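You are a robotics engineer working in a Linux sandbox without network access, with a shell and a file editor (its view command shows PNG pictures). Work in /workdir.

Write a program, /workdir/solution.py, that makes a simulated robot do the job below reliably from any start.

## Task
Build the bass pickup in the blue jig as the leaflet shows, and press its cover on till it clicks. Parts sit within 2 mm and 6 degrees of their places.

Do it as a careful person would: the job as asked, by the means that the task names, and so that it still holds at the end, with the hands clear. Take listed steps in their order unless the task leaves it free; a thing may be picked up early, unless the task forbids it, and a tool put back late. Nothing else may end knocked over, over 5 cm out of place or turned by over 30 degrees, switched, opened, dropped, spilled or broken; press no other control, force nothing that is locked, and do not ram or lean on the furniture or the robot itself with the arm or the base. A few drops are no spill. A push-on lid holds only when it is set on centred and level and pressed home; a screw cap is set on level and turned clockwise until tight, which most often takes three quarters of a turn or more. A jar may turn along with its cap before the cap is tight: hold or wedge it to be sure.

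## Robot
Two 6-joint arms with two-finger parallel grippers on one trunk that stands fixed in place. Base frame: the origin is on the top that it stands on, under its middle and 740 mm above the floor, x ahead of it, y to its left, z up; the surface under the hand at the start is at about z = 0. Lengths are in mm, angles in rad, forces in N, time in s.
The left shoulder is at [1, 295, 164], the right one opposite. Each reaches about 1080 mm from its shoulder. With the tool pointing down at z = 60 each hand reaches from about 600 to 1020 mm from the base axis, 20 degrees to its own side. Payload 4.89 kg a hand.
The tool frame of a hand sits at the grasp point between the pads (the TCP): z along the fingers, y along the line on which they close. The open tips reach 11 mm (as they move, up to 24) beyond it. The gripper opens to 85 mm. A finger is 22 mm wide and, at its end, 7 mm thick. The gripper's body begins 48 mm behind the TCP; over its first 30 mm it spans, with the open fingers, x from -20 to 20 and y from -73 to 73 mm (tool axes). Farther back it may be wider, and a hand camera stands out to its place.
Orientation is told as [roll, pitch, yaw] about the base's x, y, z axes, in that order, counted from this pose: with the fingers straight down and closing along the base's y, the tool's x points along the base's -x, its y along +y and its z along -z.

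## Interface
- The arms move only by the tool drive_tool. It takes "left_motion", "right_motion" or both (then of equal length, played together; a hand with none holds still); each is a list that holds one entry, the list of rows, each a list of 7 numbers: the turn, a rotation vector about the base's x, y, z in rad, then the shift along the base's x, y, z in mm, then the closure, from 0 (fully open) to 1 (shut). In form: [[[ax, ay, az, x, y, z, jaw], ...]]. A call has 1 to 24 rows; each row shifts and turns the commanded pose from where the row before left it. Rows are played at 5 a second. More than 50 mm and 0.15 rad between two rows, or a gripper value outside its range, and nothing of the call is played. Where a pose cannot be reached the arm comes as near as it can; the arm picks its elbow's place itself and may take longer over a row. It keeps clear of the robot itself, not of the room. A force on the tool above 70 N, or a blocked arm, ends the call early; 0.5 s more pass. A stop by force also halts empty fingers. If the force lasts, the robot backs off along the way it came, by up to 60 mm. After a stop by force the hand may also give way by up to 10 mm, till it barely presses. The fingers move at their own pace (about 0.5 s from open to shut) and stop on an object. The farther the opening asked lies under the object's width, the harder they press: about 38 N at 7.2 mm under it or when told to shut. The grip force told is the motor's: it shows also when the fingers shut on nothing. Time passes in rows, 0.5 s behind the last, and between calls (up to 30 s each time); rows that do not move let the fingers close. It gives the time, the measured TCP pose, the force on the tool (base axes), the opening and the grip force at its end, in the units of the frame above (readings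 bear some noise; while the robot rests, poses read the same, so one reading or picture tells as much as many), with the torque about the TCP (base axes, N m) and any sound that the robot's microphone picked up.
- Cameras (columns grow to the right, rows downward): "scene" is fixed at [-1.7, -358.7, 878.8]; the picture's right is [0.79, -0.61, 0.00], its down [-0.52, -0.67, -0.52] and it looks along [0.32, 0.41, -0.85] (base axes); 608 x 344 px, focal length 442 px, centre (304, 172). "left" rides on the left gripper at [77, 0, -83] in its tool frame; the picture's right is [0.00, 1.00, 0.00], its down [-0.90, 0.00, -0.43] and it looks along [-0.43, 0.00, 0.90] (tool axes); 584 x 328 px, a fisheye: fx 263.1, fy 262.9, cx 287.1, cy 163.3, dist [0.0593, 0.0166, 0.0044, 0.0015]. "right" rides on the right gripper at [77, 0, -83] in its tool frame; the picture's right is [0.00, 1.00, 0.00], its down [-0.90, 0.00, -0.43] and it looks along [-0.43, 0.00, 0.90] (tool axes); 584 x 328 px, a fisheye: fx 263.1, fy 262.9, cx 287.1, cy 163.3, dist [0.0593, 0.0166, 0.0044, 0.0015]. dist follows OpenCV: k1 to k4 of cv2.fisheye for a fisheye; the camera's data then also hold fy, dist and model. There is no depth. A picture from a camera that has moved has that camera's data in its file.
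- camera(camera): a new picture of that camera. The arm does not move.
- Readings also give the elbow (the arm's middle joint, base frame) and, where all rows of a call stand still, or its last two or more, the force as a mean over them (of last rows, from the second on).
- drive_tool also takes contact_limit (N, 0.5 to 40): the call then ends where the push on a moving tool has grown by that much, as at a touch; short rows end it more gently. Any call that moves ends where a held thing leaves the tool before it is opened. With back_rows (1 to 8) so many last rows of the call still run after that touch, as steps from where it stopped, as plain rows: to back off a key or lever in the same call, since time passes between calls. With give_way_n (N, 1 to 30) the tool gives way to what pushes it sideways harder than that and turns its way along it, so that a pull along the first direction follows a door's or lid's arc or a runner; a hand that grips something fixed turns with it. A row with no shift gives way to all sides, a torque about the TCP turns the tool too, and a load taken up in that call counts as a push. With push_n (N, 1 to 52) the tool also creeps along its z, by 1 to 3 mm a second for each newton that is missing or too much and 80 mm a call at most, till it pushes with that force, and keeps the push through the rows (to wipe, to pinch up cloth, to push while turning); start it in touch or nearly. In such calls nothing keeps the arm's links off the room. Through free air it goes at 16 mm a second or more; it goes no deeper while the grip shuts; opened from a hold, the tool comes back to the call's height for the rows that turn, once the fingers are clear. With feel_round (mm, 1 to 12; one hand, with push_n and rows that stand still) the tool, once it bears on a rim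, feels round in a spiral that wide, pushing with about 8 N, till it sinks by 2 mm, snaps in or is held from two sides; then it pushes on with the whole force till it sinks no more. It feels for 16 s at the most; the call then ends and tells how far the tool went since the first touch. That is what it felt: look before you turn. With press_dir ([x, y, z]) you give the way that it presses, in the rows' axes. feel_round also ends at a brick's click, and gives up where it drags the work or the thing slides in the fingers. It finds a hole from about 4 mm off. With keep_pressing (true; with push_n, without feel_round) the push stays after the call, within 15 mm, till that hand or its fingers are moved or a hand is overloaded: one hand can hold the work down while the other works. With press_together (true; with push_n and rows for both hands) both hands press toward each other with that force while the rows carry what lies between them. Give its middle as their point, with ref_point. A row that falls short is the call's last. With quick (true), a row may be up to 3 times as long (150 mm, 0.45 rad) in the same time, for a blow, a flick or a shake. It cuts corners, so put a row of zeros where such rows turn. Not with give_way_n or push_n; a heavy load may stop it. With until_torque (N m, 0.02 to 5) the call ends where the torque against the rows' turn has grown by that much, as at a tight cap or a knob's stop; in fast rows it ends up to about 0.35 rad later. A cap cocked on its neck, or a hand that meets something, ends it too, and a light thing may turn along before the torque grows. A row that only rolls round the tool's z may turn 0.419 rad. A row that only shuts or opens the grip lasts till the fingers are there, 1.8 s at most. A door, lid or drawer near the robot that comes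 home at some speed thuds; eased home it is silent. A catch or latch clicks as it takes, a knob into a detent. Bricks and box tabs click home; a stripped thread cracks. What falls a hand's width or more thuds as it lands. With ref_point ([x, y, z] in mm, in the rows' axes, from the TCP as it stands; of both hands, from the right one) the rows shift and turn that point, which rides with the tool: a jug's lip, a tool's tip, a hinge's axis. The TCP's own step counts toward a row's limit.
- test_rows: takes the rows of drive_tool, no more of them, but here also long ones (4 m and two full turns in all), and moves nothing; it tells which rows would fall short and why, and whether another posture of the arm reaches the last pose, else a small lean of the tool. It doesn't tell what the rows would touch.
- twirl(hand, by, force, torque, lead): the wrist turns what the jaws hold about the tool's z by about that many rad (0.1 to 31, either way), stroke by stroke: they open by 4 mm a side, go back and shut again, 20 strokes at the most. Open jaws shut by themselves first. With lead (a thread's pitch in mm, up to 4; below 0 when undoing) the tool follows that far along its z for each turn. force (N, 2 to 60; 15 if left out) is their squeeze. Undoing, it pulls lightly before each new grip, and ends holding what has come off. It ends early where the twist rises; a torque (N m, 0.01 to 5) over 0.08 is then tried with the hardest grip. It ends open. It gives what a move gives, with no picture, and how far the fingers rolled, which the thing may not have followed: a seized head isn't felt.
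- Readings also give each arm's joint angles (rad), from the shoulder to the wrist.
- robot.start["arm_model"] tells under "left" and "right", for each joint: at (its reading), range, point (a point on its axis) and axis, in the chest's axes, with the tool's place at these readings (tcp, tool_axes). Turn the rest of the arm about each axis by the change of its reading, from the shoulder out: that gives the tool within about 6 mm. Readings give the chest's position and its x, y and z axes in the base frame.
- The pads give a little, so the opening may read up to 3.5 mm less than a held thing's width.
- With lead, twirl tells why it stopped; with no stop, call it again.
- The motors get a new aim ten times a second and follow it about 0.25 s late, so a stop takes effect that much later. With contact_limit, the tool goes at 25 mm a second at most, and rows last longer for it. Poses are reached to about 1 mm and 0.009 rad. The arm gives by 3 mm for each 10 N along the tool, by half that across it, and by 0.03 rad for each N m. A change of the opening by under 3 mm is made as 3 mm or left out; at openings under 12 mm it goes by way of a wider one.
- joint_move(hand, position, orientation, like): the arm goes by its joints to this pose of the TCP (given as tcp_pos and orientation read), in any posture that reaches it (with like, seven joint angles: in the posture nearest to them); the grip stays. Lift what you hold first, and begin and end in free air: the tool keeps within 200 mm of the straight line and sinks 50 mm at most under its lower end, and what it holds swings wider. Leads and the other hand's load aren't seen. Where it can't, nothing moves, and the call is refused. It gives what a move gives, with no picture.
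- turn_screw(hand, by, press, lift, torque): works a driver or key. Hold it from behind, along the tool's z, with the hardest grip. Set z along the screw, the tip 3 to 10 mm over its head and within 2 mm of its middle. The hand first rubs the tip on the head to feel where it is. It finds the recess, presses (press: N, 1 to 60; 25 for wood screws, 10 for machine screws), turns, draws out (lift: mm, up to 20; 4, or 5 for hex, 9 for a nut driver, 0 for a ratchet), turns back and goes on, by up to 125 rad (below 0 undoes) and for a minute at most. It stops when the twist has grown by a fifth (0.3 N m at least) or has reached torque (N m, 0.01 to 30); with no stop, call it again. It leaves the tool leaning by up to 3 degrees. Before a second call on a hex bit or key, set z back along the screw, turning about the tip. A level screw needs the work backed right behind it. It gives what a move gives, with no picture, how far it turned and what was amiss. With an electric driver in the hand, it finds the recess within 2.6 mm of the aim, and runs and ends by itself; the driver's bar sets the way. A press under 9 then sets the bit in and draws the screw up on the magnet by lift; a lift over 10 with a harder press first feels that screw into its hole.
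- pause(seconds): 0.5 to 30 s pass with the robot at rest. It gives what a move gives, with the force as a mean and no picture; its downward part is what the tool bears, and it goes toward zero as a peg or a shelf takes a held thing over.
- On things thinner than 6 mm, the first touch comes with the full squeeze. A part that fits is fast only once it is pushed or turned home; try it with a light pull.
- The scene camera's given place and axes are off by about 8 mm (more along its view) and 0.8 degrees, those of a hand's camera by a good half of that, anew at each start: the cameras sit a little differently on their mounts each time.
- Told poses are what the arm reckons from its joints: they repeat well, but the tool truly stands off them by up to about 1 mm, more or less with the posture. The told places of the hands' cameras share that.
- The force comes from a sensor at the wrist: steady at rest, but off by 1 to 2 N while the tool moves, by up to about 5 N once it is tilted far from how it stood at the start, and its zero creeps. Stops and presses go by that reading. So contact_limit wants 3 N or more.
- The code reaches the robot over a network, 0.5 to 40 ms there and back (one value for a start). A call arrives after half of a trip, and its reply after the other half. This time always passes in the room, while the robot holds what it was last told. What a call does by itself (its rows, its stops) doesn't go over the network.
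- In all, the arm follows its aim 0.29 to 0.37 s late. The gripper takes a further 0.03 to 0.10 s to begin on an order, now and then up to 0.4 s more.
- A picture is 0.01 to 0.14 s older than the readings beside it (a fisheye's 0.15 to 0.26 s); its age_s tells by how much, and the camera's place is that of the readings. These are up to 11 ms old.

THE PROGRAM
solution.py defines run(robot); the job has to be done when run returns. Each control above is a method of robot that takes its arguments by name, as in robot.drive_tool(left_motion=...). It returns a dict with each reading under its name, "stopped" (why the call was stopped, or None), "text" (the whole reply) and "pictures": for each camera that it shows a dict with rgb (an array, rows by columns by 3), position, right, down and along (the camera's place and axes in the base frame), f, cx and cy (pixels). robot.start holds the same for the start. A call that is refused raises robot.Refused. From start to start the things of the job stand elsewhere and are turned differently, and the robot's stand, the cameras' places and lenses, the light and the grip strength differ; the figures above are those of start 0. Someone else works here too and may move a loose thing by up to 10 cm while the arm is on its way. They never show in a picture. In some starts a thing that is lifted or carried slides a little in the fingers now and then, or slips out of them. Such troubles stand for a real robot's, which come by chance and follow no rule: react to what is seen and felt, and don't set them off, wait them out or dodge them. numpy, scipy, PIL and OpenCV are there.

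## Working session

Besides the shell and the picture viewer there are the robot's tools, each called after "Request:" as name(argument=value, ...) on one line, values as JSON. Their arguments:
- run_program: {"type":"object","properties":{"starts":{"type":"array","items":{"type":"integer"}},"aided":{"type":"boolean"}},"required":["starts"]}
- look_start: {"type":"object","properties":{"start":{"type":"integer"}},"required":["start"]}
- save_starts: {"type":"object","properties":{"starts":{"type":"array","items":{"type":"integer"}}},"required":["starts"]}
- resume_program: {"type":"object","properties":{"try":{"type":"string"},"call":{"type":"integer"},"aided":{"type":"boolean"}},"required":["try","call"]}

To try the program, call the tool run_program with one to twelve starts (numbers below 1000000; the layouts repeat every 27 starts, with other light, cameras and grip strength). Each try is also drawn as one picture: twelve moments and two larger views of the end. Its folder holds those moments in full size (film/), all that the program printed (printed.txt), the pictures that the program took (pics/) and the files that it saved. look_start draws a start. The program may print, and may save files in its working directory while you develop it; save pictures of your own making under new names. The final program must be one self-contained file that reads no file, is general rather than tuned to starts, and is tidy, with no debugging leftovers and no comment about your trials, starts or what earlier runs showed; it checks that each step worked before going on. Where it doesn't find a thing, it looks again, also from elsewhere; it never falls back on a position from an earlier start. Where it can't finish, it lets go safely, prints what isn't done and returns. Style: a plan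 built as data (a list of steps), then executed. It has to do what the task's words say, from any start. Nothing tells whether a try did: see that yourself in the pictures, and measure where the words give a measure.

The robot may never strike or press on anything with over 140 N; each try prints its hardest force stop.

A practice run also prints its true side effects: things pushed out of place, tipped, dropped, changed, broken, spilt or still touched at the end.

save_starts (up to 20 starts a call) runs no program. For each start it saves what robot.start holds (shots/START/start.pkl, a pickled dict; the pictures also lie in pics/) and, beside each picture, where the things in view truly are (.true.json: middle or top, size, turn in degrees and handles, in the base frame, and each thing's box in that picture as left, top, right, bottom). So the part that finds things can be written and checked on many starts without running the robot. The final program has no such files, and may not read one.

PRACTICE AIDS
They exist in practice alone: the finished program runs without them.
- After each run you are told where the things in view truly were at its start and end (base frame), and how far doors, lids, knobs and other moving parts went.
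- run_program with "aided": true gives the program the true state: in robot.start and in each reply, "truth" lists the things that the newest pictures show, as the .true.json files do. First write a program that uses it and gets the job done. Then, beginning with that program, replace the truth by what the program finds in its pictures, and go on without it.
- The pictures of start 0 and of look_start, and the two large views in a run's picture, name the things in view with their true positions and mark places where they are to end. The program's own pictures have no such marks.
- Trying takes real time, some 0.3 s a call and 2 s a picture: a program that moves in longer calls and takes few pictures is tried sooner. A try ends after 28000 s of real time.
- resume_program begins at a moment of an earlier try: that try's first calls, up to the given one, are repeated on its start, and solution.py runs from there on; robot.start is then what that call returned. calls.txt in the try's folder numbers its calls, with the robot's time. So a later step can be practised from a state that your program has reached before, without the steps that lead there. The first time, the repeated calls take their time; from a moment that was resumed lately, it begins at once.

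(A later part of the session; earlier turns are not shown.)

```bash
cd /workdir && cat src/7_job.py src/8_plan.py
```

```text
# ---------------------------------------------------------------- handling the parts

LONGEST_DROP = 7.6      # a part is let go no higher over its seat than this
SNAP_FORCE = 36.0
ATTEMPTS = 14
LEFT_TRAY = (PLATE, SPACER, MAGNET)
FELT_IN = (POLE, COVER)         # parts whose bevels let the hand feel them into their seats
TAMP_OPENINGS = {SPACER: 10.0, COVER: 38.0}
# How far a part may be from where it is thought to be, along and about its own axes.
IN_THE_HAND = (1.0, 0.4, 0.5, 0.005, 0.008, 0.006)
POLE_IN_HAND = (2.0, 0.25, 0.4, 0.005, 0.03, 1e-4)
SLID_IN_HAND = (3.0, 0.3, 2.0, 0.005, 0.08, 0.005)
# How far the grip on a part that was put down may stray from the one intended.
STRAYS = np.vstack([sign * np.diag([15, 15, 0, 0, 0, 0.15])[[0, 1, 5]] for sign in SIDES])
# Where to try, along and across the seat, as long as a flat part bears on a rim.
TRIES = [(0, 0), (0, 0), (0.8, 0), (-0.8, 0), (0, 0.7), (0, -0.7), (1.6, 0), (-1.6, 0)]


class Job(Scout):
    """Moves the parts into the jig."""

    def __init__(self, robot):
        super().__init__(robot)
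        self.failed = []        # the hand's frames in grasps that came to nothing
        self.part = None        # the part at work, until it is known to rest somewhere

    # ------------------------------------------------ taking

    def go_to_grasp(self, thing):
        """Bring a hand over a thing for the best grasp in reach. Tells that grasp, or None."""
        rig = self.rig
        grasps = roomy_grasps(thing, rig.obstacles(thing))
        for arm in rig.arms.values():
            choices = [(grasp.cost + 0.3 * abs(pose[5] - arm.aim[5]) + 15 * self.failures(grasp), grasp, pose)
                       for grasp in grasps for pose in rig.windings(arm, grasp.hand)]
            for _, grasp, pose in sorted(choices, key=lambda choice: choice[0]):
                if rig.reaches(arm, pose) and rig.reaches(arm, backed(pose, HOVER)):
                    self.use(arm)
                    if rig.travel(arm, backed(pose, HOVER), grasp.opening, then=[pose, raised(pose, 40)]):
                        return grasp
        return None

    def failures(self, grasp):
        """How often a grasp much like this one has failed."""
        changes = [step_between(grasp.hand, hand @ turn) for hand in self.failed for turn in HALF_TURNS]
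        return sum(norm(change[:3]) < 5 and norm(change[3:]) < 0.15 for change in changes)

    def feel_top(self, thing, pose):
        """Touch a thing's top with the shut finger tips. Tells by how much it lies nearer to the hand
        than the pictures showed."""
        rig, arm = self.rig, self.arm
        top = backed(pose, thing.shape.face[0, 2] + tip_reach(0) - spot(inv(thing.frame), pose[:3])[2])
        rig.drive(arm, backed(top, 12), opening=0, settle=2)
        rig.creep(arm, backed(top, 3), force=5, step=3)
        touched = not rig.creep(arm, backed(top, -2.5), force=3, step=0.4)
        nearer = spot(inv(frame(*top)), rig.pose(arm)[:3])[2]
        rig.drive(arm, backed(top, 12), step=5)
        return nearer if touched and abs(nearer) < 2.5 else 0.0

    def take(self, thing, grasp):
        """Look once more, go down to a thing, grip it and lift it."""
        rig, arm, before, name = self.rig, self.arm, thing.frame, thing.shape.name
        self.failed.append(grasp.hand)
        if not self.confirm(thing):
            raise Trouble(f"the {name} is no longer where it was")
        change = frame(*(thing.position - before[:3, 3])) if thing.shape is POLE else thing.frame @ inv(before)
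        pose = pose_of(change @ grasp.hand @ frame(y=-arm.middle), arm.aim[5])
        if thing.shape is MAGNET:
            nearer = self.feel_top(thing, pose)
            pose, thing.frame = backed(pose, nearer), thing.frame @ frame(z=nearer)
            rig.set_opening(arm, grasp.opening)
        else:
            rig.drive(arm, backed(pose, 25))
        if rig.creep(arm, backed(pose, 7), force=5, step=5):
            rig.creep(arm, pose)
        if norm(rig.pose(arm)[:3] - pose[:3]) > 2.2:
            rig.drive(arm, backed(arm.aim, 25), step=8)
            raise Trouble(f"the hand met something before it got to the {name}")
        rig.set_opening(arm, grasp.width - 8)
        if not grasp.width - 4 < rig.width(arm) < grasp.width + 1.5:
            rig.set_opening(arm, grasp.opening)
            raise Trouble(f"the fingers missed the {name}")
        self.hold(thing, grasp.width)
        self.failed.pop()
        rig.drive(arm, raised(arm.aim, 8), step=3)
        rig.drive(arm, raised(arm.aim, 32), step=12)

    def hold(self, thing, width):
        """Note that the hand holds a thing: the pads bring it to their middle and square to them."""
        arm = self.arm
        grip = inv(frame(*self.rig.pose(arm))) @ thing.frame
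        pitch = np.arctan2(grip[0, 2], grip[2, 2]) if thing.shape is POLE else np.arctan2(-grip[2, 0], grip[0, 0])
        turn = {"roll": np.pi / 2} if width == POLE_LONG else {"pitch": wrap(pitch, np.pi)}
        arm.held, arm.span, thing.views = thing, width, []
        arm.grip = arm.taken = frame(grip[0, 3], arm.middle, grip[2, 3], **turn)

    def release(self):
        rig, arm = self.rig, self.arm
        pressing = max(rig.force(arm)[2] - 1, 0)
        if pressing > 2:
            rig.drive(arm, raised(arm.aim, pressing / 3.3), step=1.5)
        arm.held = None
        rig.drive(arm, arm.aim, opening=arm.span + 8, settle=1)
        rig.drive(arm, backed(arm.aim, 12), step=4)
        rig.drive(arm, raised(arm.aim, 18))

    def way_to_rest(self):
        """How to put the held thing on the bench, a pole piece upright if the grip allows. Tells the
        frames of the thing and of the hand, and of the hand as it will take the thing again."""
        arm = self.arm
        if arm.held.shape is not POLE:
            return np.eye(4), inv(arm.grip), inv(arm.grip)
        (x, _, z), axis = arm.grip[:3, 3], arm.grip[:3, 2]
        if arm.span != POLE_LONG and foot_room(x, z + POLE_REACH, np.arctan2(axis[0], axis[2])) > 1.5:
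            standing = frame(z=POLE_LONG / 2)
            return standing, standing @ inv(arm.grip), frame(z=POLE_LONG - 5 + POLE_REACH)
        lying = frame(z=POLE_RADIUS, yaw=np.pi / 2 * (arm.span == POLE_LONG))
        low = -z + POLE_LONG / 2 * abs(axis[2]) + POLE_RADIUS * norm(axis[:2])
        return (lying @ frame(pitch=np.pi / 2), frame(x=-x, z=max(low, POLE_REACH)),
                lying @ frame(pitch=STEEPEST) @ frame(x=-5, z=POLE_REACH + 3))

    def set_down(self):
        """Put what the hand holds on a free place of the bench, where it is easy to take again."""
        rig, arm, thing = self.rig, self.arm, self.arm.held
        rest, hand, again = self.way_to_rest()
        others = [other for other in rig.obstacles() if other.shape is not BENCH_TOP]
        outline, points = apply(rest, skin(thing.shape.boxes, 10)), hand_skin(arm.span + 12)
        spots = apply(rig.bench.frame, [(x, y, 0) for x in range(-200, 120, 25) for y in range(-210, 211, 30)])
        places = [frame(x, y, yaw=yaw_of(rig.bench.frame) + turn * np.pi / 4)
                  for x, y, _ in spots[gaps(spots, others, 40.0) > 24] for turn in range(8)]
        choices = [(norm(pose[:2] - arm.aim[:2]) + norm(place[:3, 3] - rig.bench.position) + 30 * abs(pose[5] - arm.aim[5]),
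                    pose, place) for place in places for pose in rig.windings(arm, place @ hand)]
        for _, pose, place in sorted(choices, key=lambda choice: choice[0]):
            next_grip = pose_of(place @ again, pose[5])
            poses = [pose, raised(pose, 48), backed(next_grip, HOVER), next_grip]
            if (gaps(apply(place, outline), others).min() > 18 and rig.clearance(points, poses, others) > 6
                    and all(rig.reaches(arm, each + stray) for each in poses[2:] for stray in STRAYS)
                    and rig.travel(arm, raised(pose, 48), then=poses)):
                rig.creep(arm, raised(pose, 6), step=6)
                rig.creep(arm, raised(pose, -4), force=3, step=0.7)
                thing.frame = frame(*(rig.pose(arm) - pose)[:2]) @ place @ rest
                return self.release()
        rig.creep(arm, raised(arm.aim, -arm.aim[2]), force=3, step=3)
        self.release()

    # ------------------------------------------------ placing

    def seat_of(self, step):
        return self.built[step.host].frame @ frame(*step.offset)

    def seat_poses(self, step):
        """The poses in which the hand would hold its part in its seat, the nearest first."""
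        arm, seat = self.arm, self.seat_of(step)
        poses = [pose for turn in HALF_TURNS for pose in self.rig.windings(arm, seat @ turn @ inv(arm.grip))]
        return sorted(poses, key=lambda pose: abs(pose[5] - arm.aim[5]))

    def lowest(self, pose):
        """How near to such a pose the hand may go before a finger would touch what is built."""
        points = swept_tips(self.arm.span, self.arm.span + 8)
        return next(height for height in np.arange(0, 99, 0.5)
                    if self.rig.clearance(points, [raised(pose, height)], self.built.values()) > 0.7)

    def headroom(self, step):
        """How high over its seat a part passes everything that is built."""
        top = max(thing.position[2] + thing.shape.high[2] for thing in self.built.values())
        return top - self.seat_of(step)[2, 3] - step.shape.low[2]

    def hovers(self, step, seated):
        """Where to stop and look before going down to a pose. A pole piece stops over the jig's bare
        margin, against whose blue its outline shows; a part that would hide the jig stops beside it."""
        jig, seat = self.built["jig"].frame, self.seat_of(step)[:3, 3]
        ahead, side = np.sign([frame(*seated)[:3, 0] @ jig[:3, 0], spot(inv(jig), seat)[1]])
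        if step.shape is POLE:
            stops = [spot(jig, (-45 * ahead, 41 * side, 0))]
        elif step.shape in (PLATE, COVER):
            stops = sorted(apply(jig, [(0, 72 * side, 0) for side in SIDES]), key=lambda stop: norm(stop - self.arm.aim[:3]))
        else:
            stops = []
        return [seated + np.r_[(stop - seat)[:2], self.headroom(step) + 22, 0, 0, 0] for stop in (*stops, seat)]

    def go_over_seat(self, step):
        """Carry the part to the jig. Tells whether the grip on it allows to seat it."""
        rig, arm = self.rig, self.arm
        points, others = hand_skin(arm.span + 8), rig.obstacles(*self.built.values())
        poses = [pose for pose in self.seat_poses(step) if rig.reaches(arm, pose) and self.lowest(pose) < LONGEST_DROP
                 and rig.clearance(points, [pose, raised(pose, 30)], others) > 2]
        return any(rig.travel(arm, hover, then=[raised(pose, 20), pose]) for pose in poses for hover in self.hovers(step, pose))

    def gauge_pole(self):
        """Fit the outline of the pole piece in the hand to a new picture, which is returned."""
        arm, view = self.arm, self.look()
        outline = Thing(POLE_OUTLINE, view.hand @ arm.grip)
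        shifts = np.arange(-4, 4.1, 0.25)
        frames = np.array([view.hand @ frame(x=x) @ arm.grip for x in shifts])
        merits = support(outline, frames, [view], [], 0.7) * np.exp(-0.5 * (shifts / 5) ** 2)
        outline.frame = frames[merits.argmax()]
        fit([outline], [view], POLE_IN_HAND, reaches=(1.5, 1.25, 1.25))
        arm.held.frame, arm.grip = outline.frame, inv(view.hand) @ outline.frame
        return view

    def watch_grip(self):
        """Fit the flat part in the hand to a new picture, which is returned. If it seems to have slid,
        it is sought anew with the help of a second picture that has another background."""
        arm, view = self.arm, self.look()
        held = arm.held
        held.frame = view.hand @ arm.grip
        fit([held], [view], IN_THE_HAND, expected=view.hand @ arm.taken)
        arm.grip = inv(view.hand) @ held.frame
        if agreement([held], [view]) > 0.62:
            arm.middle += 0.3 * (arm.grip[1, 3] - arm.middle)
            return view
        self.rig.drive(arm, arm.aim + [9, 9, 18, 0, 0, 0], settle=2)
        earlier, view = copy.copy(view), self.look()
        earlier.told, earlier.fingers = view.told, view.fingers
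        held.frame = view.hand @ arm.grip
        slid = Thing(held.shape, held.frame)
        home_in(slid, [earlier, view], SLID_IN_HAND, rounds=5)
        fit([slid], [earlier, view], SLID_IN_HAND, expected=held.frame)
        self.slide = (agreement([held], [earlier, view]), agreement([slid], [earlier, view]), inv(view.hand) @ slid.frame)
        if agreement([slid], [earlier, view]) > agreement([held], [earlier, view]) + 0.15:
            held.frame = slid.frame
            arm.grip = arm.taken = inv(view.hand) @ slid.frame
        return view

    def sight(self, step, view, play=0.4):
        """Fit the jig and the host of a step's part to a picture. Tells whether the jig is still there."""
        if not self.refit(view, play):
            return False
        if play and step.host != "jig":
            fit([self.built[step.host]], [view], 0.75 * play * IN_ITS_PLAY, self.screens())
        return True

    def insert(self, step, aside):
        """Lower the part into its seat as far as the fingers may go. Tells whether it went in."""
        rig, arm = self.rig, self.arm
        seated = self.seat_poses(step)[0]
        seated[:3] += self.seat_of(step)[:3, :2] @ aside
        lowest = max(self.lowest(seated) - 1, -1.0)
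        rig.drive(arm, raised(seated, step.entry + 4), step=2)
        if rig.creep(arm, raised(seated, step.entry + 2.5), step=0.5):
            rig.creep(arm, raised(seated, step.entry - 2), force=5, step=0.4)
        if step.shape in FELT_IN and rig.pose(arm)[2] > seated[2] + step.entry - 1.6:
            rig.drive(arm, arm.aim, settle=2, push_n=7, feel_round=3.5, press_dir=[0, 0, -1])
        for force in (5, 8, 11):
            if rig.pose(arm)[2] < seated[2] + max(lowest, 0) + 1.5:
                break
            rig.creep(arm, np.r_[arm.aim[:2], seated[2] + lowest, arm.aim[3:]], force=force, step=1)
        return rig.pose(arm)[2] < seated[2] + min(max(step.entry - 1.3, lowest + 0.5), LONGEST_DROP)

    def snap(self):
        """Press the cover down till it clicks."""
        self.rig.creep(self.arm, raised(self.arm.aim, -16), force=SNAP_FORCE)

    def tamp(self, step):
        """Press a part home with the finger tips, rubbing it round if it stands a little proud of its
        seat. Tells whether it ends at the right height."""
        rig, arm, shape = self.rig, self.arm, step.shape
        opening = TAMP_OPENINGS.get(shape, 0.0)
        hand = self.seat_of(step) @ frame(z=shape.face[0, 2] + tip_reach(opening))
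        flush = min((pose for turn in HALF_TURNS for pose in rig.windings(arm, hand @ turn)),
                    key=lambda pose: abs(pose[5] - arm.aim[5]))
        rig.drive(arm, raised(flush, max(arm.aim[2] - flush[2], 24)), opening=opening, settle=2)
        rig.creep(arm, raised(flush, 10), force=5, step=5)
        self.felt = []
        for radius in (0, 1.5, 3):
            if radius:
                circle = np.c_[ring(0, 0, 0, radius, 12)[:, :3], np.zeros((12, 3))]
                rig.drive(arm, *(arm.aim + circle), arm.aim, step=0.7, push_n=4)
            rig.creep(arm, np.r_[arm.aim[:2], flush[2] - 4, arm.aim[3:]], force=10, step=1.5)
            if shape is COVER and rig.pose(arm)[2] < flush[2] + 4:
                self.snap()
            proud = rig.pose(arm)[2] - flush[2]
            self.felt.append(proud)
            if not 1.6 < proud < 12:
                break
        rig.drive(arm, raised(arm.aim, 8), raised(arm.aim, 26), step=9)
        return abs(proud) < 1.6

    def looks_seated(self, step, thing):
        """Whether a new picture shows a part down in its seat."""
        self.rig.drive(self.arm, raised(self.arm.aim, 20), opening=JAW_SPAN, settle=2)
        view, others = self.look(), self.screens(thing)
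        thing.frame = self.seat_of(step)
        self.refit(view, 1.0)
        seat = thing.frame = self.seat_of(step)
        if thing.shape is POLE:
            heights = np.arange(-2, 12, 0.5)
            merits = pole_merit(np.array([seat @ frame(z=z) for z in heights]), [view], [], 0.7)
            self.note = (merits.max(), heights[merits.argmax()])
            return merits.max() > 0.1 and heights[merits.argmax()] < 1.8
        if thing.shape is not MAGNET:
            fit([thing], [view], IN_ITS_PLAY, others)
        self.note = agreement([thing], [view], others, 1.75)
        return self.note > 0.4 and (thing.shape is not MAGNET or has_its_colour(thing, [view], others))

    def check_seat(self, step, thing):
        """Whether a part that has been let go sits right, to the eye and to the touch."""
        if step.shape is POLE or (step.shape is COVER and self.rig.clicked):
            return self.looks_seated(step, thing) or self.tamp(step)
        return self.tamp(step) and self.looks_seated(step, thing)

    def place(self, step):
        """Seat the part that hangs over the jig, and let it go."""
        rig, arm, is_pole = self.rig, self.arm, step.shape is POLE
        watch = self.gauge_pole if is_pole else self.watch_grip
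        if not self.sight(step, watch()):
            self.follow_jig()
            if not (self.go_over_seat(step) and self.sight(step, watch())):
                raise Trouble("the jig has been moved out of reach")
        rig.drive(arm, raised(self.seat_poses(step)[0], self.headroom(step) + 14), step=15)
        for aside in TRIES[:1] if is_pole else TRIES:
            rig.creep(arm, raised(self.seat_poses(step)[0], step.entry + 6), force=6, step=5, settle=2)
            self.sight(step, self.look() if is_pole else watch(), 0 if step.shape is COVER else 0.4)
            if self.insert(step, aside):
                rig.clicked = False
                if step.shape is COVER:
                    self.snap()
                return self.release()
        raise Trouble(f"the {step.shape.name} did not go in")

    # ------------------------------------------------ one step of the plan

    def fetch(self, step):
        """Bring a hand over a part for a step: first one that lies on the jig, else the handiest.
        Tells the part and the grasp."""
        def trouble(thing):
            on_jig = gaps(thing.position[None], [self.built["jig"]])[0] < 30 and thing.position[2] > 20
            return norm(thing.position - self.seat_of(step)[:3, 3]) + 500 * tilt_of(thing.frame) - 2000 * on_jig

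        for search in (False, True):
            if search and self.missing(step.shape):
                self.search(step.shape, spot(self.rig.bench.frame, (0, 205 if step.shape in LEFT_TRAY else -205, 0)))
            for thing in sorted(self.stock(step.shape), key=trouble):
                grasp = self.go_to_grasp(thing)
                if grasp:
                    return thing, grasp
        raise Stuck(f"there is no {step.shape.name} that a hand can take")

    def attempt(self, step):
        """Take a part and seat it, or put it down for a better grip. Tells whether it is seated."""
        thing, grasp = self.fetch(step)
        self.part = thing
        self.take(thing, grasp)
        if not (grasp.direct and self.go_over_seat(step)):
            self.set_down()
            if thing.shape is POLE and tilt_of(thing.frame) > 0.05 and not self.inspect(thing):
                raise Trouble("the pole piece has rolled away")
            self.part = None
            return False
        self.place(step)
        if not self.check_seat(step, thing):
            raise Trouble(f"the {step.shape.name} is not in its seat")
        return True

    def recover(self, step):
        """After a mishap, put the part down or find where it is. Tells whether that is in its seat."""
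        rig, arm, thing = self.rig, self.arm, self.part
        point = thing.position
        rig.drive(arm, raised(arm.aim, 25), step=10)
        if arm.held:
            self.set_down()
            self.part = None
            return False
        if norm(point[:2] - self.seat_of(step)[:2, 3]) < 20 and self.tamp(step):
            if self.looks_seated(step, thing) or step.shape is POLE:
                return True
        self.part = None
        self.mishaps.append(point)
        rig.loose.remove(thing)
        self.search(thing.shape, point)
        return False

    def build(self, step):
        """Fetch a part, put it in its seat and check it there; after a mishap, try again."""
        for _ in range(ATTEMPTS):
            try:
                if (self.part and self.recover(step)) or self.attempt(step):
                    self.built[step.name], self.part = self.part, None
                    return
            except Trouble as trouble:
                print(f"{step.name}: {trouble}")
        raise Stuck(f"the {step.name} could not be fitted")

    def withdraw(self):
        """Put down whatever is still held and take the hand clear of the work."""
        rig, arm = self.rig, self.arm
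        if arm.held:
            with contextlib.suppress(Trouble):
                rig.drive(arm, raised(arm.aim, 25), step=10)
                self.set_down()
        with contextlib.suppress(Trouble):
            rig.park(arm)
# ---------------------------------------------------------------- the plan

# A part's seat lies at an offset from its host; `entry` tells how far over it the two first meet.
Step = namedtuple("Step", "name shape host offset entry")
ROWS = {"far": ROW_Y, "near": -ROW_Y}
COIL_FOOT = PLATE_THICK + SPACER_THICK

PLAN = [
    Step("baseplate", PLATE, "jig", (0, 0, PLATE_SEAT), 6.0),
    *[Step(f"{row} spacer", SPACER, "baseplate", (0, y, PLATE_THICK), PIN_TOP - PLATE_THICK) for row, y in ROWS.items()],
    *[Step(f"{row} magnet", MAGNET, f"{row} spacer", (0, 0, 0), SPACER_THICK) for row in ROWS],
    *[Step(f"{row} coil", COIL, "baseplate", (0, y, COIL_FOOT), PIN_TOP - COIL_FOOT) for row, y in ROWS.items()],
    *[Step(f"{row} pole piece {k + 1}", POLE, f"{row} coil", (x, 0, POLE_LONG / 2), COIL_THICK + 1)
      for row in ROWS for k, x in enumerate(POLE_XS)],
    Step("cover", COVER, "baseplate", (0, 0, PLATE_THICK), 6.8),
]


def run(robot):
    job = Job(robot)
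    try:
        job.survey()
        for step in PLAN:
            job.build(step)
    except (Trouble, Stuck, robot.Refused) as reason:
        print(f"Stopped: {reason}")
    finally:
        undone = [step.name for step in PLAN if step.name not in job.built]
        print("Not done: " + ", ".join(undone) if undone else "The pickup is built and its cover is on.")
        job.withdraw()
```

```bash
cd /workdir && cat dev.py build.py cfg.py ed.py; cat t51.py; cat rep.py
```

```text
# ---- development hooks
import pickle, time, io, os, glob, traceback, base64, zlib
np.set_printoptions(suppress=True,precision=2,linewidth=200)
LOGF=open('log.txt','w'); NCALL=[0]; VLOG=[]; TRUTH=[None]; LASTPIC=[None]
def say(*a): print(*a,file=LOGF,flush=True)
SHAPES={s.name:s for s in (JIG,PLATE,SPACER,MAGNET,COIL,COVER,POLE,TRAYS,FURNITURE,LEAFLET,BENCH_TOP,TRUNK,ARM_FOOT)}
class Spy:
    def __init__(s,r): s.r=r; s.start=r.start; s.Refused=r.Refused
    def __getattr__(s,n):
        def f(**k):
            NCALL[0]+=1; rep=getattr(s.r,n)(**k)
            if n=='camera': LASTPIC[0]=rep['pictures'][k['camera']]
            if rep.get('truth'): TRUTH[0]=rep['truth']
            if n=='drive_tool':
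                h='left' if 'left_motion' in k else 'right'; rows=np.array(k[h+'_motion'][0]); o=' '.join(f'{a[:2]}={b}' for a,b in k.items() if 'motion' not in a)
                extra=[l for l in rep['text'].splitlines() if not l.startswith(('time','left_','right_','chest','stopped in','right joints','left joints'))]
                say(f'   #{NCALL[0]} {h[0]} n{len(rows)} d',rows[:,3:6].sum(0),o or '','->',np.array(rep[h+'_tcp_pos']),(np.array(rep[h+'_orientation'])*1000).round().astype(int),'F',np.array(rep[h+'_contact_force']),'w',rep[h+'_width'],('STOP' if "row's line" in rep['stopped'] else rep['stopped']) if rep['stopped'] else '',extra or '')
            if n=='test_rows' and 'short' in rep['text']: say('   test:',rep['text'][:200])
            return rep
        return f
class Pk(pickle.Pickler):
    def persistent_id(s,o):
        if isinstance(o,Shape) and SHAPES.get(o.name) is o: return 'S'+o.name
        if isinstance(o,Spy): return 'robot'
        if isinstance(o,type) and o.__name__ in('Job','Scout','Rig','Arm','Thing','Shape','View'): return 'C'+o.__name__
def save_state(job,name):
    views=job.views; rd=job.rig.reading; job.rig.reading={k:v for k,v in rd.items() if k!='pictures'}
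    job.views=[]
    for v in views:
        w=copy.copy(v); w.rgb=cv2.imencode('.jpg',v.rgb.astype(np.uint8),[1,97])[1]; w.edge_maps={}; job.views.append(w)
    try:
        def flat(o): return o
        with open(name,'wb') as f: DevPk(f).dump(job)
    finally: job.views=views; job.rig.reading=rd
def _make(name,d):
    o=object.__new__(globals()[name]); return o
class DevPk(Pk):
    def reducer_override(s,o):
        if type(o).__name__ in('Job','Scout','Rig','Arm','Thing','Shape','View') and not isinstance(o,type):
            return (object.__new__,(type(o),),o.__dict__)
        return NotImplemented
def load_state(data,robot):
    class U(pickle.Unpickler):
        def persistent_load(s,p): return robot if p=='robot' else SHAPES[p[1:]] if p[0]=='S' else globals()[p[1:]]
    job=U(io.BytesIO(data)).load()
    for v in job.views: v.rgb=cv2.imdecode(v.rgb,1).astype(np.float32)
    return job
def draw(view,things,name,scale=2):
    im=cv2.resize(view.rgb.clip(0,255).astype(np.uint8),None,fx=scale,fy=scale,interpolation=cv2.INTER_CUBIC)
    for t in things:
        if len(t.shape.edges):
            e,pl=visible_edges(t,view,things)
            if len(e):
                for p in view.project(apply(pl,e[:,:3])): cv2.circle(im,tuple(int(x) for x in np.round((p+.5)*scale-.5)),0,(255,0,255) if t.shape is not POLE else (0,255,0),-1)
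    cv2.imwrite(name,im[...,::-1],[1,90])
def wrap_method(cls,name,after):
    old=getattr(cls,name)
    def f(self,*a,**k):
        r=old(self,*a,**k); after(self,r,*a); return r
    setattr(cls,name,f)
def P(f): 
    p=np.r_[f[:3,3],np.degrees(Rotation.from_matrix(f[:3,:3]).as_euler('xyz'))] if abs(f[2,0])<.99 else np.r_[f[:3,3],np.degrees(attitude_of(f))]
    return p
def snap(job,tag):
    v=job.views[-1]; draw(v,job.screens(),f'o{NCALL[0]:03d}_{tag}.jpg')
    VLOG.append(dict(pic={**LASTPIC[0],'rgb':cv2.imencode('.jpg',np.asarray(LASTPIC[0]['rgb'],np.uint8),[1,97])[1]},call=NCALL[0],tag=tag,opening=job.rig.width(job.arm),arm=job.arm.name,mount=job.arm.mount,grip=job.arm.grip,things=[(t.shape.name,t.frame,t is job.arm.held,t in job.built.values()) for t in job.rig.loose if t.shape.name!='cloth']))
def a_sight(job,r,step,*a):
    v=job.views[-1]; o=job.screens(); snap(job,'sight')
    say(f' sight #{NCALL[0]} grip',P(job.arm.grip),'ag',round(agreement([job.arm.held],[v],o),2),'jig',P(job.built['jig'].frame),round(agreement(list(job.built.values()),[v],o),2),'off seat',P(inv(job.seat_of(step))@job.arm.held.frame))
wrap_method(Job,'sight',a_sight)
def a_look(job,r): job.views=[r]
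wrap_method(Scout,'look',a_look)
wrap_method(Job,'feel_top',lambda job,r,*a: say(' feel_top',round(r,2)))
def a_confirm(job,r,thing):
    snap(job,'confirm'); say(f' confirm #{NCALL[0]}',thing.shape.name,r,P(thing.frame),round(agreement([thing],job.views[-1:],job.screens(thing)),2))
wrap_method(Job,'confirm',a_confirm)
def a_check(job,r,step,thing):
    snap(job,'seat'); say(f' seat #{NCALL[0]}',r,P(inv(job.seat_of(step))@thing.frame),np.round(job.note,2))
wrap_method(Job,'looks_seated',a_check)
wrap_method(Job,'tamp',lambda job,r,step: say(' tamp',r,np.array(job.felt)))
def a_watch(job,r):
    if getattr(job,'slide',None): say(' slide?',np.round(job.slide[:2],2),P(job.slide[2]),'taken',P(job.arm.taken)); job.slide=None
wrap_method(Job,'watch_grip',a_watch)
def a_insert(job,r,step,aside):
    s=job.seat_poses(step)[0]; e=job.rig.pose(job.arm)-s
    say(' insert',r,aside,'err',job.seat_of(step)[:3,:3].T@e[:3],np.degrees(e[3:]),'lowest',job.lowest(s))
wrap_method(Job,'insert',a_insert)
wrap_method(Job,'go_to_grasp',lambda job,r,thing,*a: say(' grasp',job.arm.name,'at',P(thing.frame),*(('cost',round(r.cost,1),P(r.hand),r.width,r.opening,r.direct) if r else ('NONE',))))
wrap_method(Job,'inspect',lambda job,r,pole,*a: say(' inspect',r,P(pole.frame)))
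wrap_method(Job,'search',lambda job,r,shape,point: say(' search',shape.name,point,'missing',job.missing(shape),[P(t.frame) for t in job.stock(shape)][-1:]))
wrap_method(Job,'set_down',lambda job,r: say(' set_down',P(frame(*job.arm.aim))))
def a_survey(job,r):
    say('mount',P(job.arm.mount))
    for t in job.rig.loose: say('  ',t.shape.name,P(t.frame))
wrap_method(Job,'survey',a_survey)
_print=print
def print(*a,**k):
    if 'file' not in k: _print('!!',*a,file=LOGF,flush=True)
    _print(*a,**k)
_build=Job.build
def build(job,step):
    k=PLAN.index(step)
    if k>=STOP_AT: raise SystemExit
    if SAVE: save_state(job,f'state{k:02d}.pkl')
    say(f'== {k} {step.name} after call {NCALL[0]} t={job.rig.reading["time"]} cpu={time.process_time():.0f}')
    return _build(job,step)
Job.build=build
STOP_AT=99; SAVE=True; RESUME=None; ASIDE={}; DROP={}
wrap_method(Job,'gauge_pole',lambda job,r: say(' gauge shift',P(job.arm.grip)-P(job.arm.taken)))
_insert=Job.insert
def insert(job,step,aside):
    k=PLAN.index(step)
    if k in ASIDE: aside=ASIDE.pop(k); say(' INJECT aside',aside)
    return _insert(job,step,aside)
Job.insert=insert
_run=run
def run(robot):
    spy=Spy(robot)
    try:
        if RESUME:
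            path,k,NCALL[0]=RESUME; job=load_state(open(path,'rb').read(),spy)
            job.rig.reading={**job.rig.reading,**{a:b for a,b in robot.start.items() if a!='pictures'}}
            job.__dict__.setdefault('failed',[]); job.__dict__.setdefault('mishaps',[]); job.part=None; job.rig.clicked=False
            for step in PLAN[k:]: job.build(step)
            job.withdraw()
        else: _run(spy)
    except SystemExit: pass
    except Exception: say(traceback.format_exc()); _print(traceback.format_exc()[-150:])
    import resource; say('END calls',NCALL[0],'cpu',round(time.process_time()),'MB',resource.getrusage(0).ru_maxrss//1024)
    pickle.dump(VLOG,open('vlog.pkl','wb'))
"""python build.py [devfile.py ...] : concatenates src into solution.py (with dev files appended)."""
import sys,glob
def source(): return '\n\n'.join(open(f).read().strip('\n')+'\n' for f in sorted(glob.glob('/workdir/src/[0-9]_*.py')))
if __name__=='__main__':
    s=source()+''.join('\n\n'+open(f).read() for f in sys.argv[1:])
    compile(s,'solution.py','exec'); open('/workdir/solution.py','w').write(s); print(len(s.splitlines()),'lines')
STOP_AT=99
def sub(f,a,b):
    s=open('/workdir/src/'+f).read(); assert s.count(a)==1,(f,s.count(a),a); open('/workdir/src/'+f,'w').write(s.replace(a,b))
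def swap(f,start,end,b):
    """replace from start (incl.) to end (excl.)"""
    s=open('/workdir/src/'+f).read(); assert s.count(start)==1,(f,start,s.count(start)); i=s.index(start); j=s.index(end,i+1) if end else len(s); open('/workdir/src/'+f,'w').write(s[:i]+b+s[j:])
"""dry run of all steps with a fake robot, vision stubbed"""
from rep import *
R=Run(sys.argv[1]); job=R.state(0); st=pickle.load(open('shots/0/start.pkl','rb'))
class F2(Fake):
    n=0
    def drive_tool(s,**k):
        r=Fake.drive_tool(s,**k); s.n+=1; n=job.arm.name
        w=getattr(job,'want',0)
        if k.get(n+'_motion') and abs(r[n+'_width']-(w-8))<0.01: r[n+'_width']=s.rd[n+'_width']=w
        if 'contact_limit' in k: pass
        return r
fk=F2(st); fk.rd.update(job.rig.reading); job.rig.robot=fk
job.confirm=lambda t:True; job.refit=lambda v,p:True; job.look=lambda:None; job.sight=lambda *a:True
job.watch_grip=job.gauge_pole=lambda:None; job.inspect=lambda *a:True
def check(step,thing): thing.frame=job.seat_of(step); return True
job.check_seat=check
for a in job.rig.arms.values(): a.calibrated=True
take=job.take
def t(thing,grasp): job.want=grasp.width; print('   ',job.arm.name,P(thing.frame),'hand',P(inv(thing.frame)@grasp.hand),grasp.width,grasp.opening,round(grasp.cost,1),grasp.direct); take(thing,grasp)
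job.take=t
sd=job.set_down
def s(): sd(); print('    set down')
job.set_down=s
for step in PLAN:
    t0=time.time(); job.build(step); print(step.name,fk.n,round(time.time()-t0,1))
"""replay helpers"""
from offrun import *
import os,warnings
warnings.filterwarnings('ignore')
SHAPES={s.name:s for s in (JIG,PLATE,SPACER,MAGNET,COIL,COVER,POLE,TRAYS,FURNITURE,LEAFLET,BENCH_TOP,TRUNK,ARM_FOOT)}
class Run:
    def __init__(s,d):
        s.d=d if '/' in d else 'runs/'+d
        s.cams=[int(l.split()[0]) for l in open(s.d+'/calls.txt') if 'camera' in l]
        s.fs=[x for x in sorted(glob.glob(s.d+'/pics/*.png'),key=lambda f:int(f.split('/')[-1].split('_')[0])) if '/000_' not in x]
        s.rig=Rig(Fake(pickle.load(open('shots/0/start.pkl','rb'))))
        for n,a in s.rig.arms.items():
            if os.path.exists(f'{s.d}/pics/000_{n}.png'): a.tint=tint_of(load_pic(f'{s.d}/pics/000_{n}.png'))
        s.L=pickle.load(open(s.d+'/vlog.pkl','rb')) if os.path.exists(s.d+'/vlog.pkl') else []
        for e in s.L: s.rig.arms[e['arm']].mount=e['mount']
    def state(s,k):
        class U(pickle.Unpickler):
            def persistent_load(u,p): return None if p=='robot' else SHAPES[p[1:]] if p[0]=='S' else globals()[p[1:]]
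        job=U(open(f'{s.d}/state{k:02d}.pkl','rb')).load()
        for v in job.views: v.rgb=cv2.imdecode(v.rgb,1).astype(np.float32)
        for n,a in job.rig.arms.items():
            if a.calibrated: s.rig.arms[n].mount=a.mount
        return job
    def V(s,c,opening=85):
        f=s.fs[s.cams.index(c)]; return View(load_pic(f),s.rig.arms[f[:-4].split('_')[-1]],opening)
    def E(s,c):
        e=[e for e in s.L if e['call']==c][-1]; v,T=view_of(s.d,e,s.rig); return e,v,T
```

```bash
cd /workdir && cp -r src src_old6 && cat t55.py && cat t49.py && cat summ.py
```

```text
from rep import *
def case(run,k,shape,calls,drop=None):
    R=Run(run); job=R.state(k); V=[R.V(c) for c in calls]
    for t in job.stock(shape)[:1] if drop is None else [job.stock(shape)[drop]]: job.rig.loose.remove(t)
    things=[t for t in job.rig.loose+job.rig.body+[job.rig.leaflet] if t.shape.name!='cloth']
    grounds=[job.rig.bench]+[t for t in job.built.values() if t.shape is not POLE]
    t0=time.time(); f=find_parts(shape,V,things,1,[14.5,8,0]); print('plain',[P(x.frame) for x in f])
    f=find_tumbled(shape,V,grounds,things); print(run,round(time.time()-t0,1))
    for m,t in LAST[:5]: print('   ',round(m,2),P(t.frame))
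    return [overlay(v,[LAST[0][1]],4,crop=(LAST[0][1].position,72)) for v in V[:3]]
ims=case('016_start64',4,MAGNET,(189,192,196))
R=Run('018_start105'); j=R.state(5); print([P(t.frame) for t in j.stock(COIL)])
ims+=case('018_start105',5,COIL,(261,264,268),int(np.argmin([t.position[0] for t in j.stock(COIL)])))
sheet(ims,'v/a.png',3)
from rep import *
# replay the whole survey (finding only) on recorded tours
for d in ['016_start%d'%k for k in (58,64,68,74,75,77,78)]+['014_start%d'%k for k in (1,7,12,19)]:
    R=Run(d); old=R.state(0); t=time.time()
    first=int([l for l in open(R.d+'/log.txt') if l.startswith('== 0')][0].split('after call')[1].split()[0])
    V=[R.V(c) for c in R.cams if c<=first]; views=V[7:19]
    s=object.__new__(Scout); s.rig=R.rig; s.rig.set_bench(old.rig.bench.frame); s.arm=s.rig.arms['right']; s.mishaps=[]
    s.built={'jig':Thing(JIG,old.built['jig'].frame)}; s.rig.loose=[s.built['jig']]
    cl=find_cloth(views,s.rig.bench); oc=[x for x in old.rig.loose if x.shape.name=='cloth']
    out=''
    for shape in (COVER,PLATE,SPACER,COIL,MAGNET):
        s.take_stock(shape,views,None)
        for th in s.stock(shape):
            o=[x for x in old.rig.loose if x.shape is shape]
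            e=min((th.position-x.position for x in o),key=norm) if o else th.position
            out+=f' {shape.name[:4]}{np.round(e,1) if norm(e)>0.8 else "."}'
        out+=' MISSING '*s.missing(shape)
    print(d,out,'cloth',[np.r_[c.shape.low,c.shape.high].round() for c in cl+oc],round(time.time()-t))
import sys,re,glob
for d in sorted(glob.glob(sys.argv[1]+'*'),key=lambda d:int(d.split('start')[-1])):
    L=open(d+'/log.txt').read().splitlines(); out=[]; step=None; n=0; notes=[]
    for l in L:
        if l.startswith('=='): step=int(l.split()[1])
        elif l.startswith(' insert False'): notes.append(f'{step}x')
        elif l.startswith(' tamp') and (len(l.split('[')[1].strip(' ]').split())>1 or 'False' in l): notes.append(f'{step}tamp'+l[l.index('['):])
        elif l.startswith(' slide?'): notes.append(f'{step}slide'+l[8:l.index(']')+1])
        elif l.startswith(' seat') and 'False' in l: notes.append(f'{step}look?')
        elif l.startswith(' gauge') and abs(float(l.split('[')[1].split()[0]))>1: notes.append(f'{step}g'+l.split('[')[1].split()[0])
        elif 'fe=3.5' in l: notes.append(f'{step}feel')
        elif l.startswith(' INJECT'): notes.append(f'{step}INJ')
        elif l.startswith(' set_down'): notes.append(f'{step}sd')
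        elif l.startswith(' grasp left'): notes.append(f'{step}L')
        elif l.startswith(' search'): notes.append(f'{step}search(m{l.split("missing")[1].split()[0]})')
        elif l.startswith('!!'): notes.append(f'\n      [{l[3:]}]')
        elif 'heard' in l: notes.append(f'{step}:'+re.search(r"heard: ([^']*)",l)[1])
        elif 'stopped' in l and 'left the tool' not in l: notes.append(f'{step}STOPPED')
        elif re.match(r'\S*(Error|Trouble|Refused)',l): notes.append('\n    FAIL '+l[:200])
    print(d.split('/')[-1],'last step',step,L[-1][:40],'|',' '.join(notes))
```

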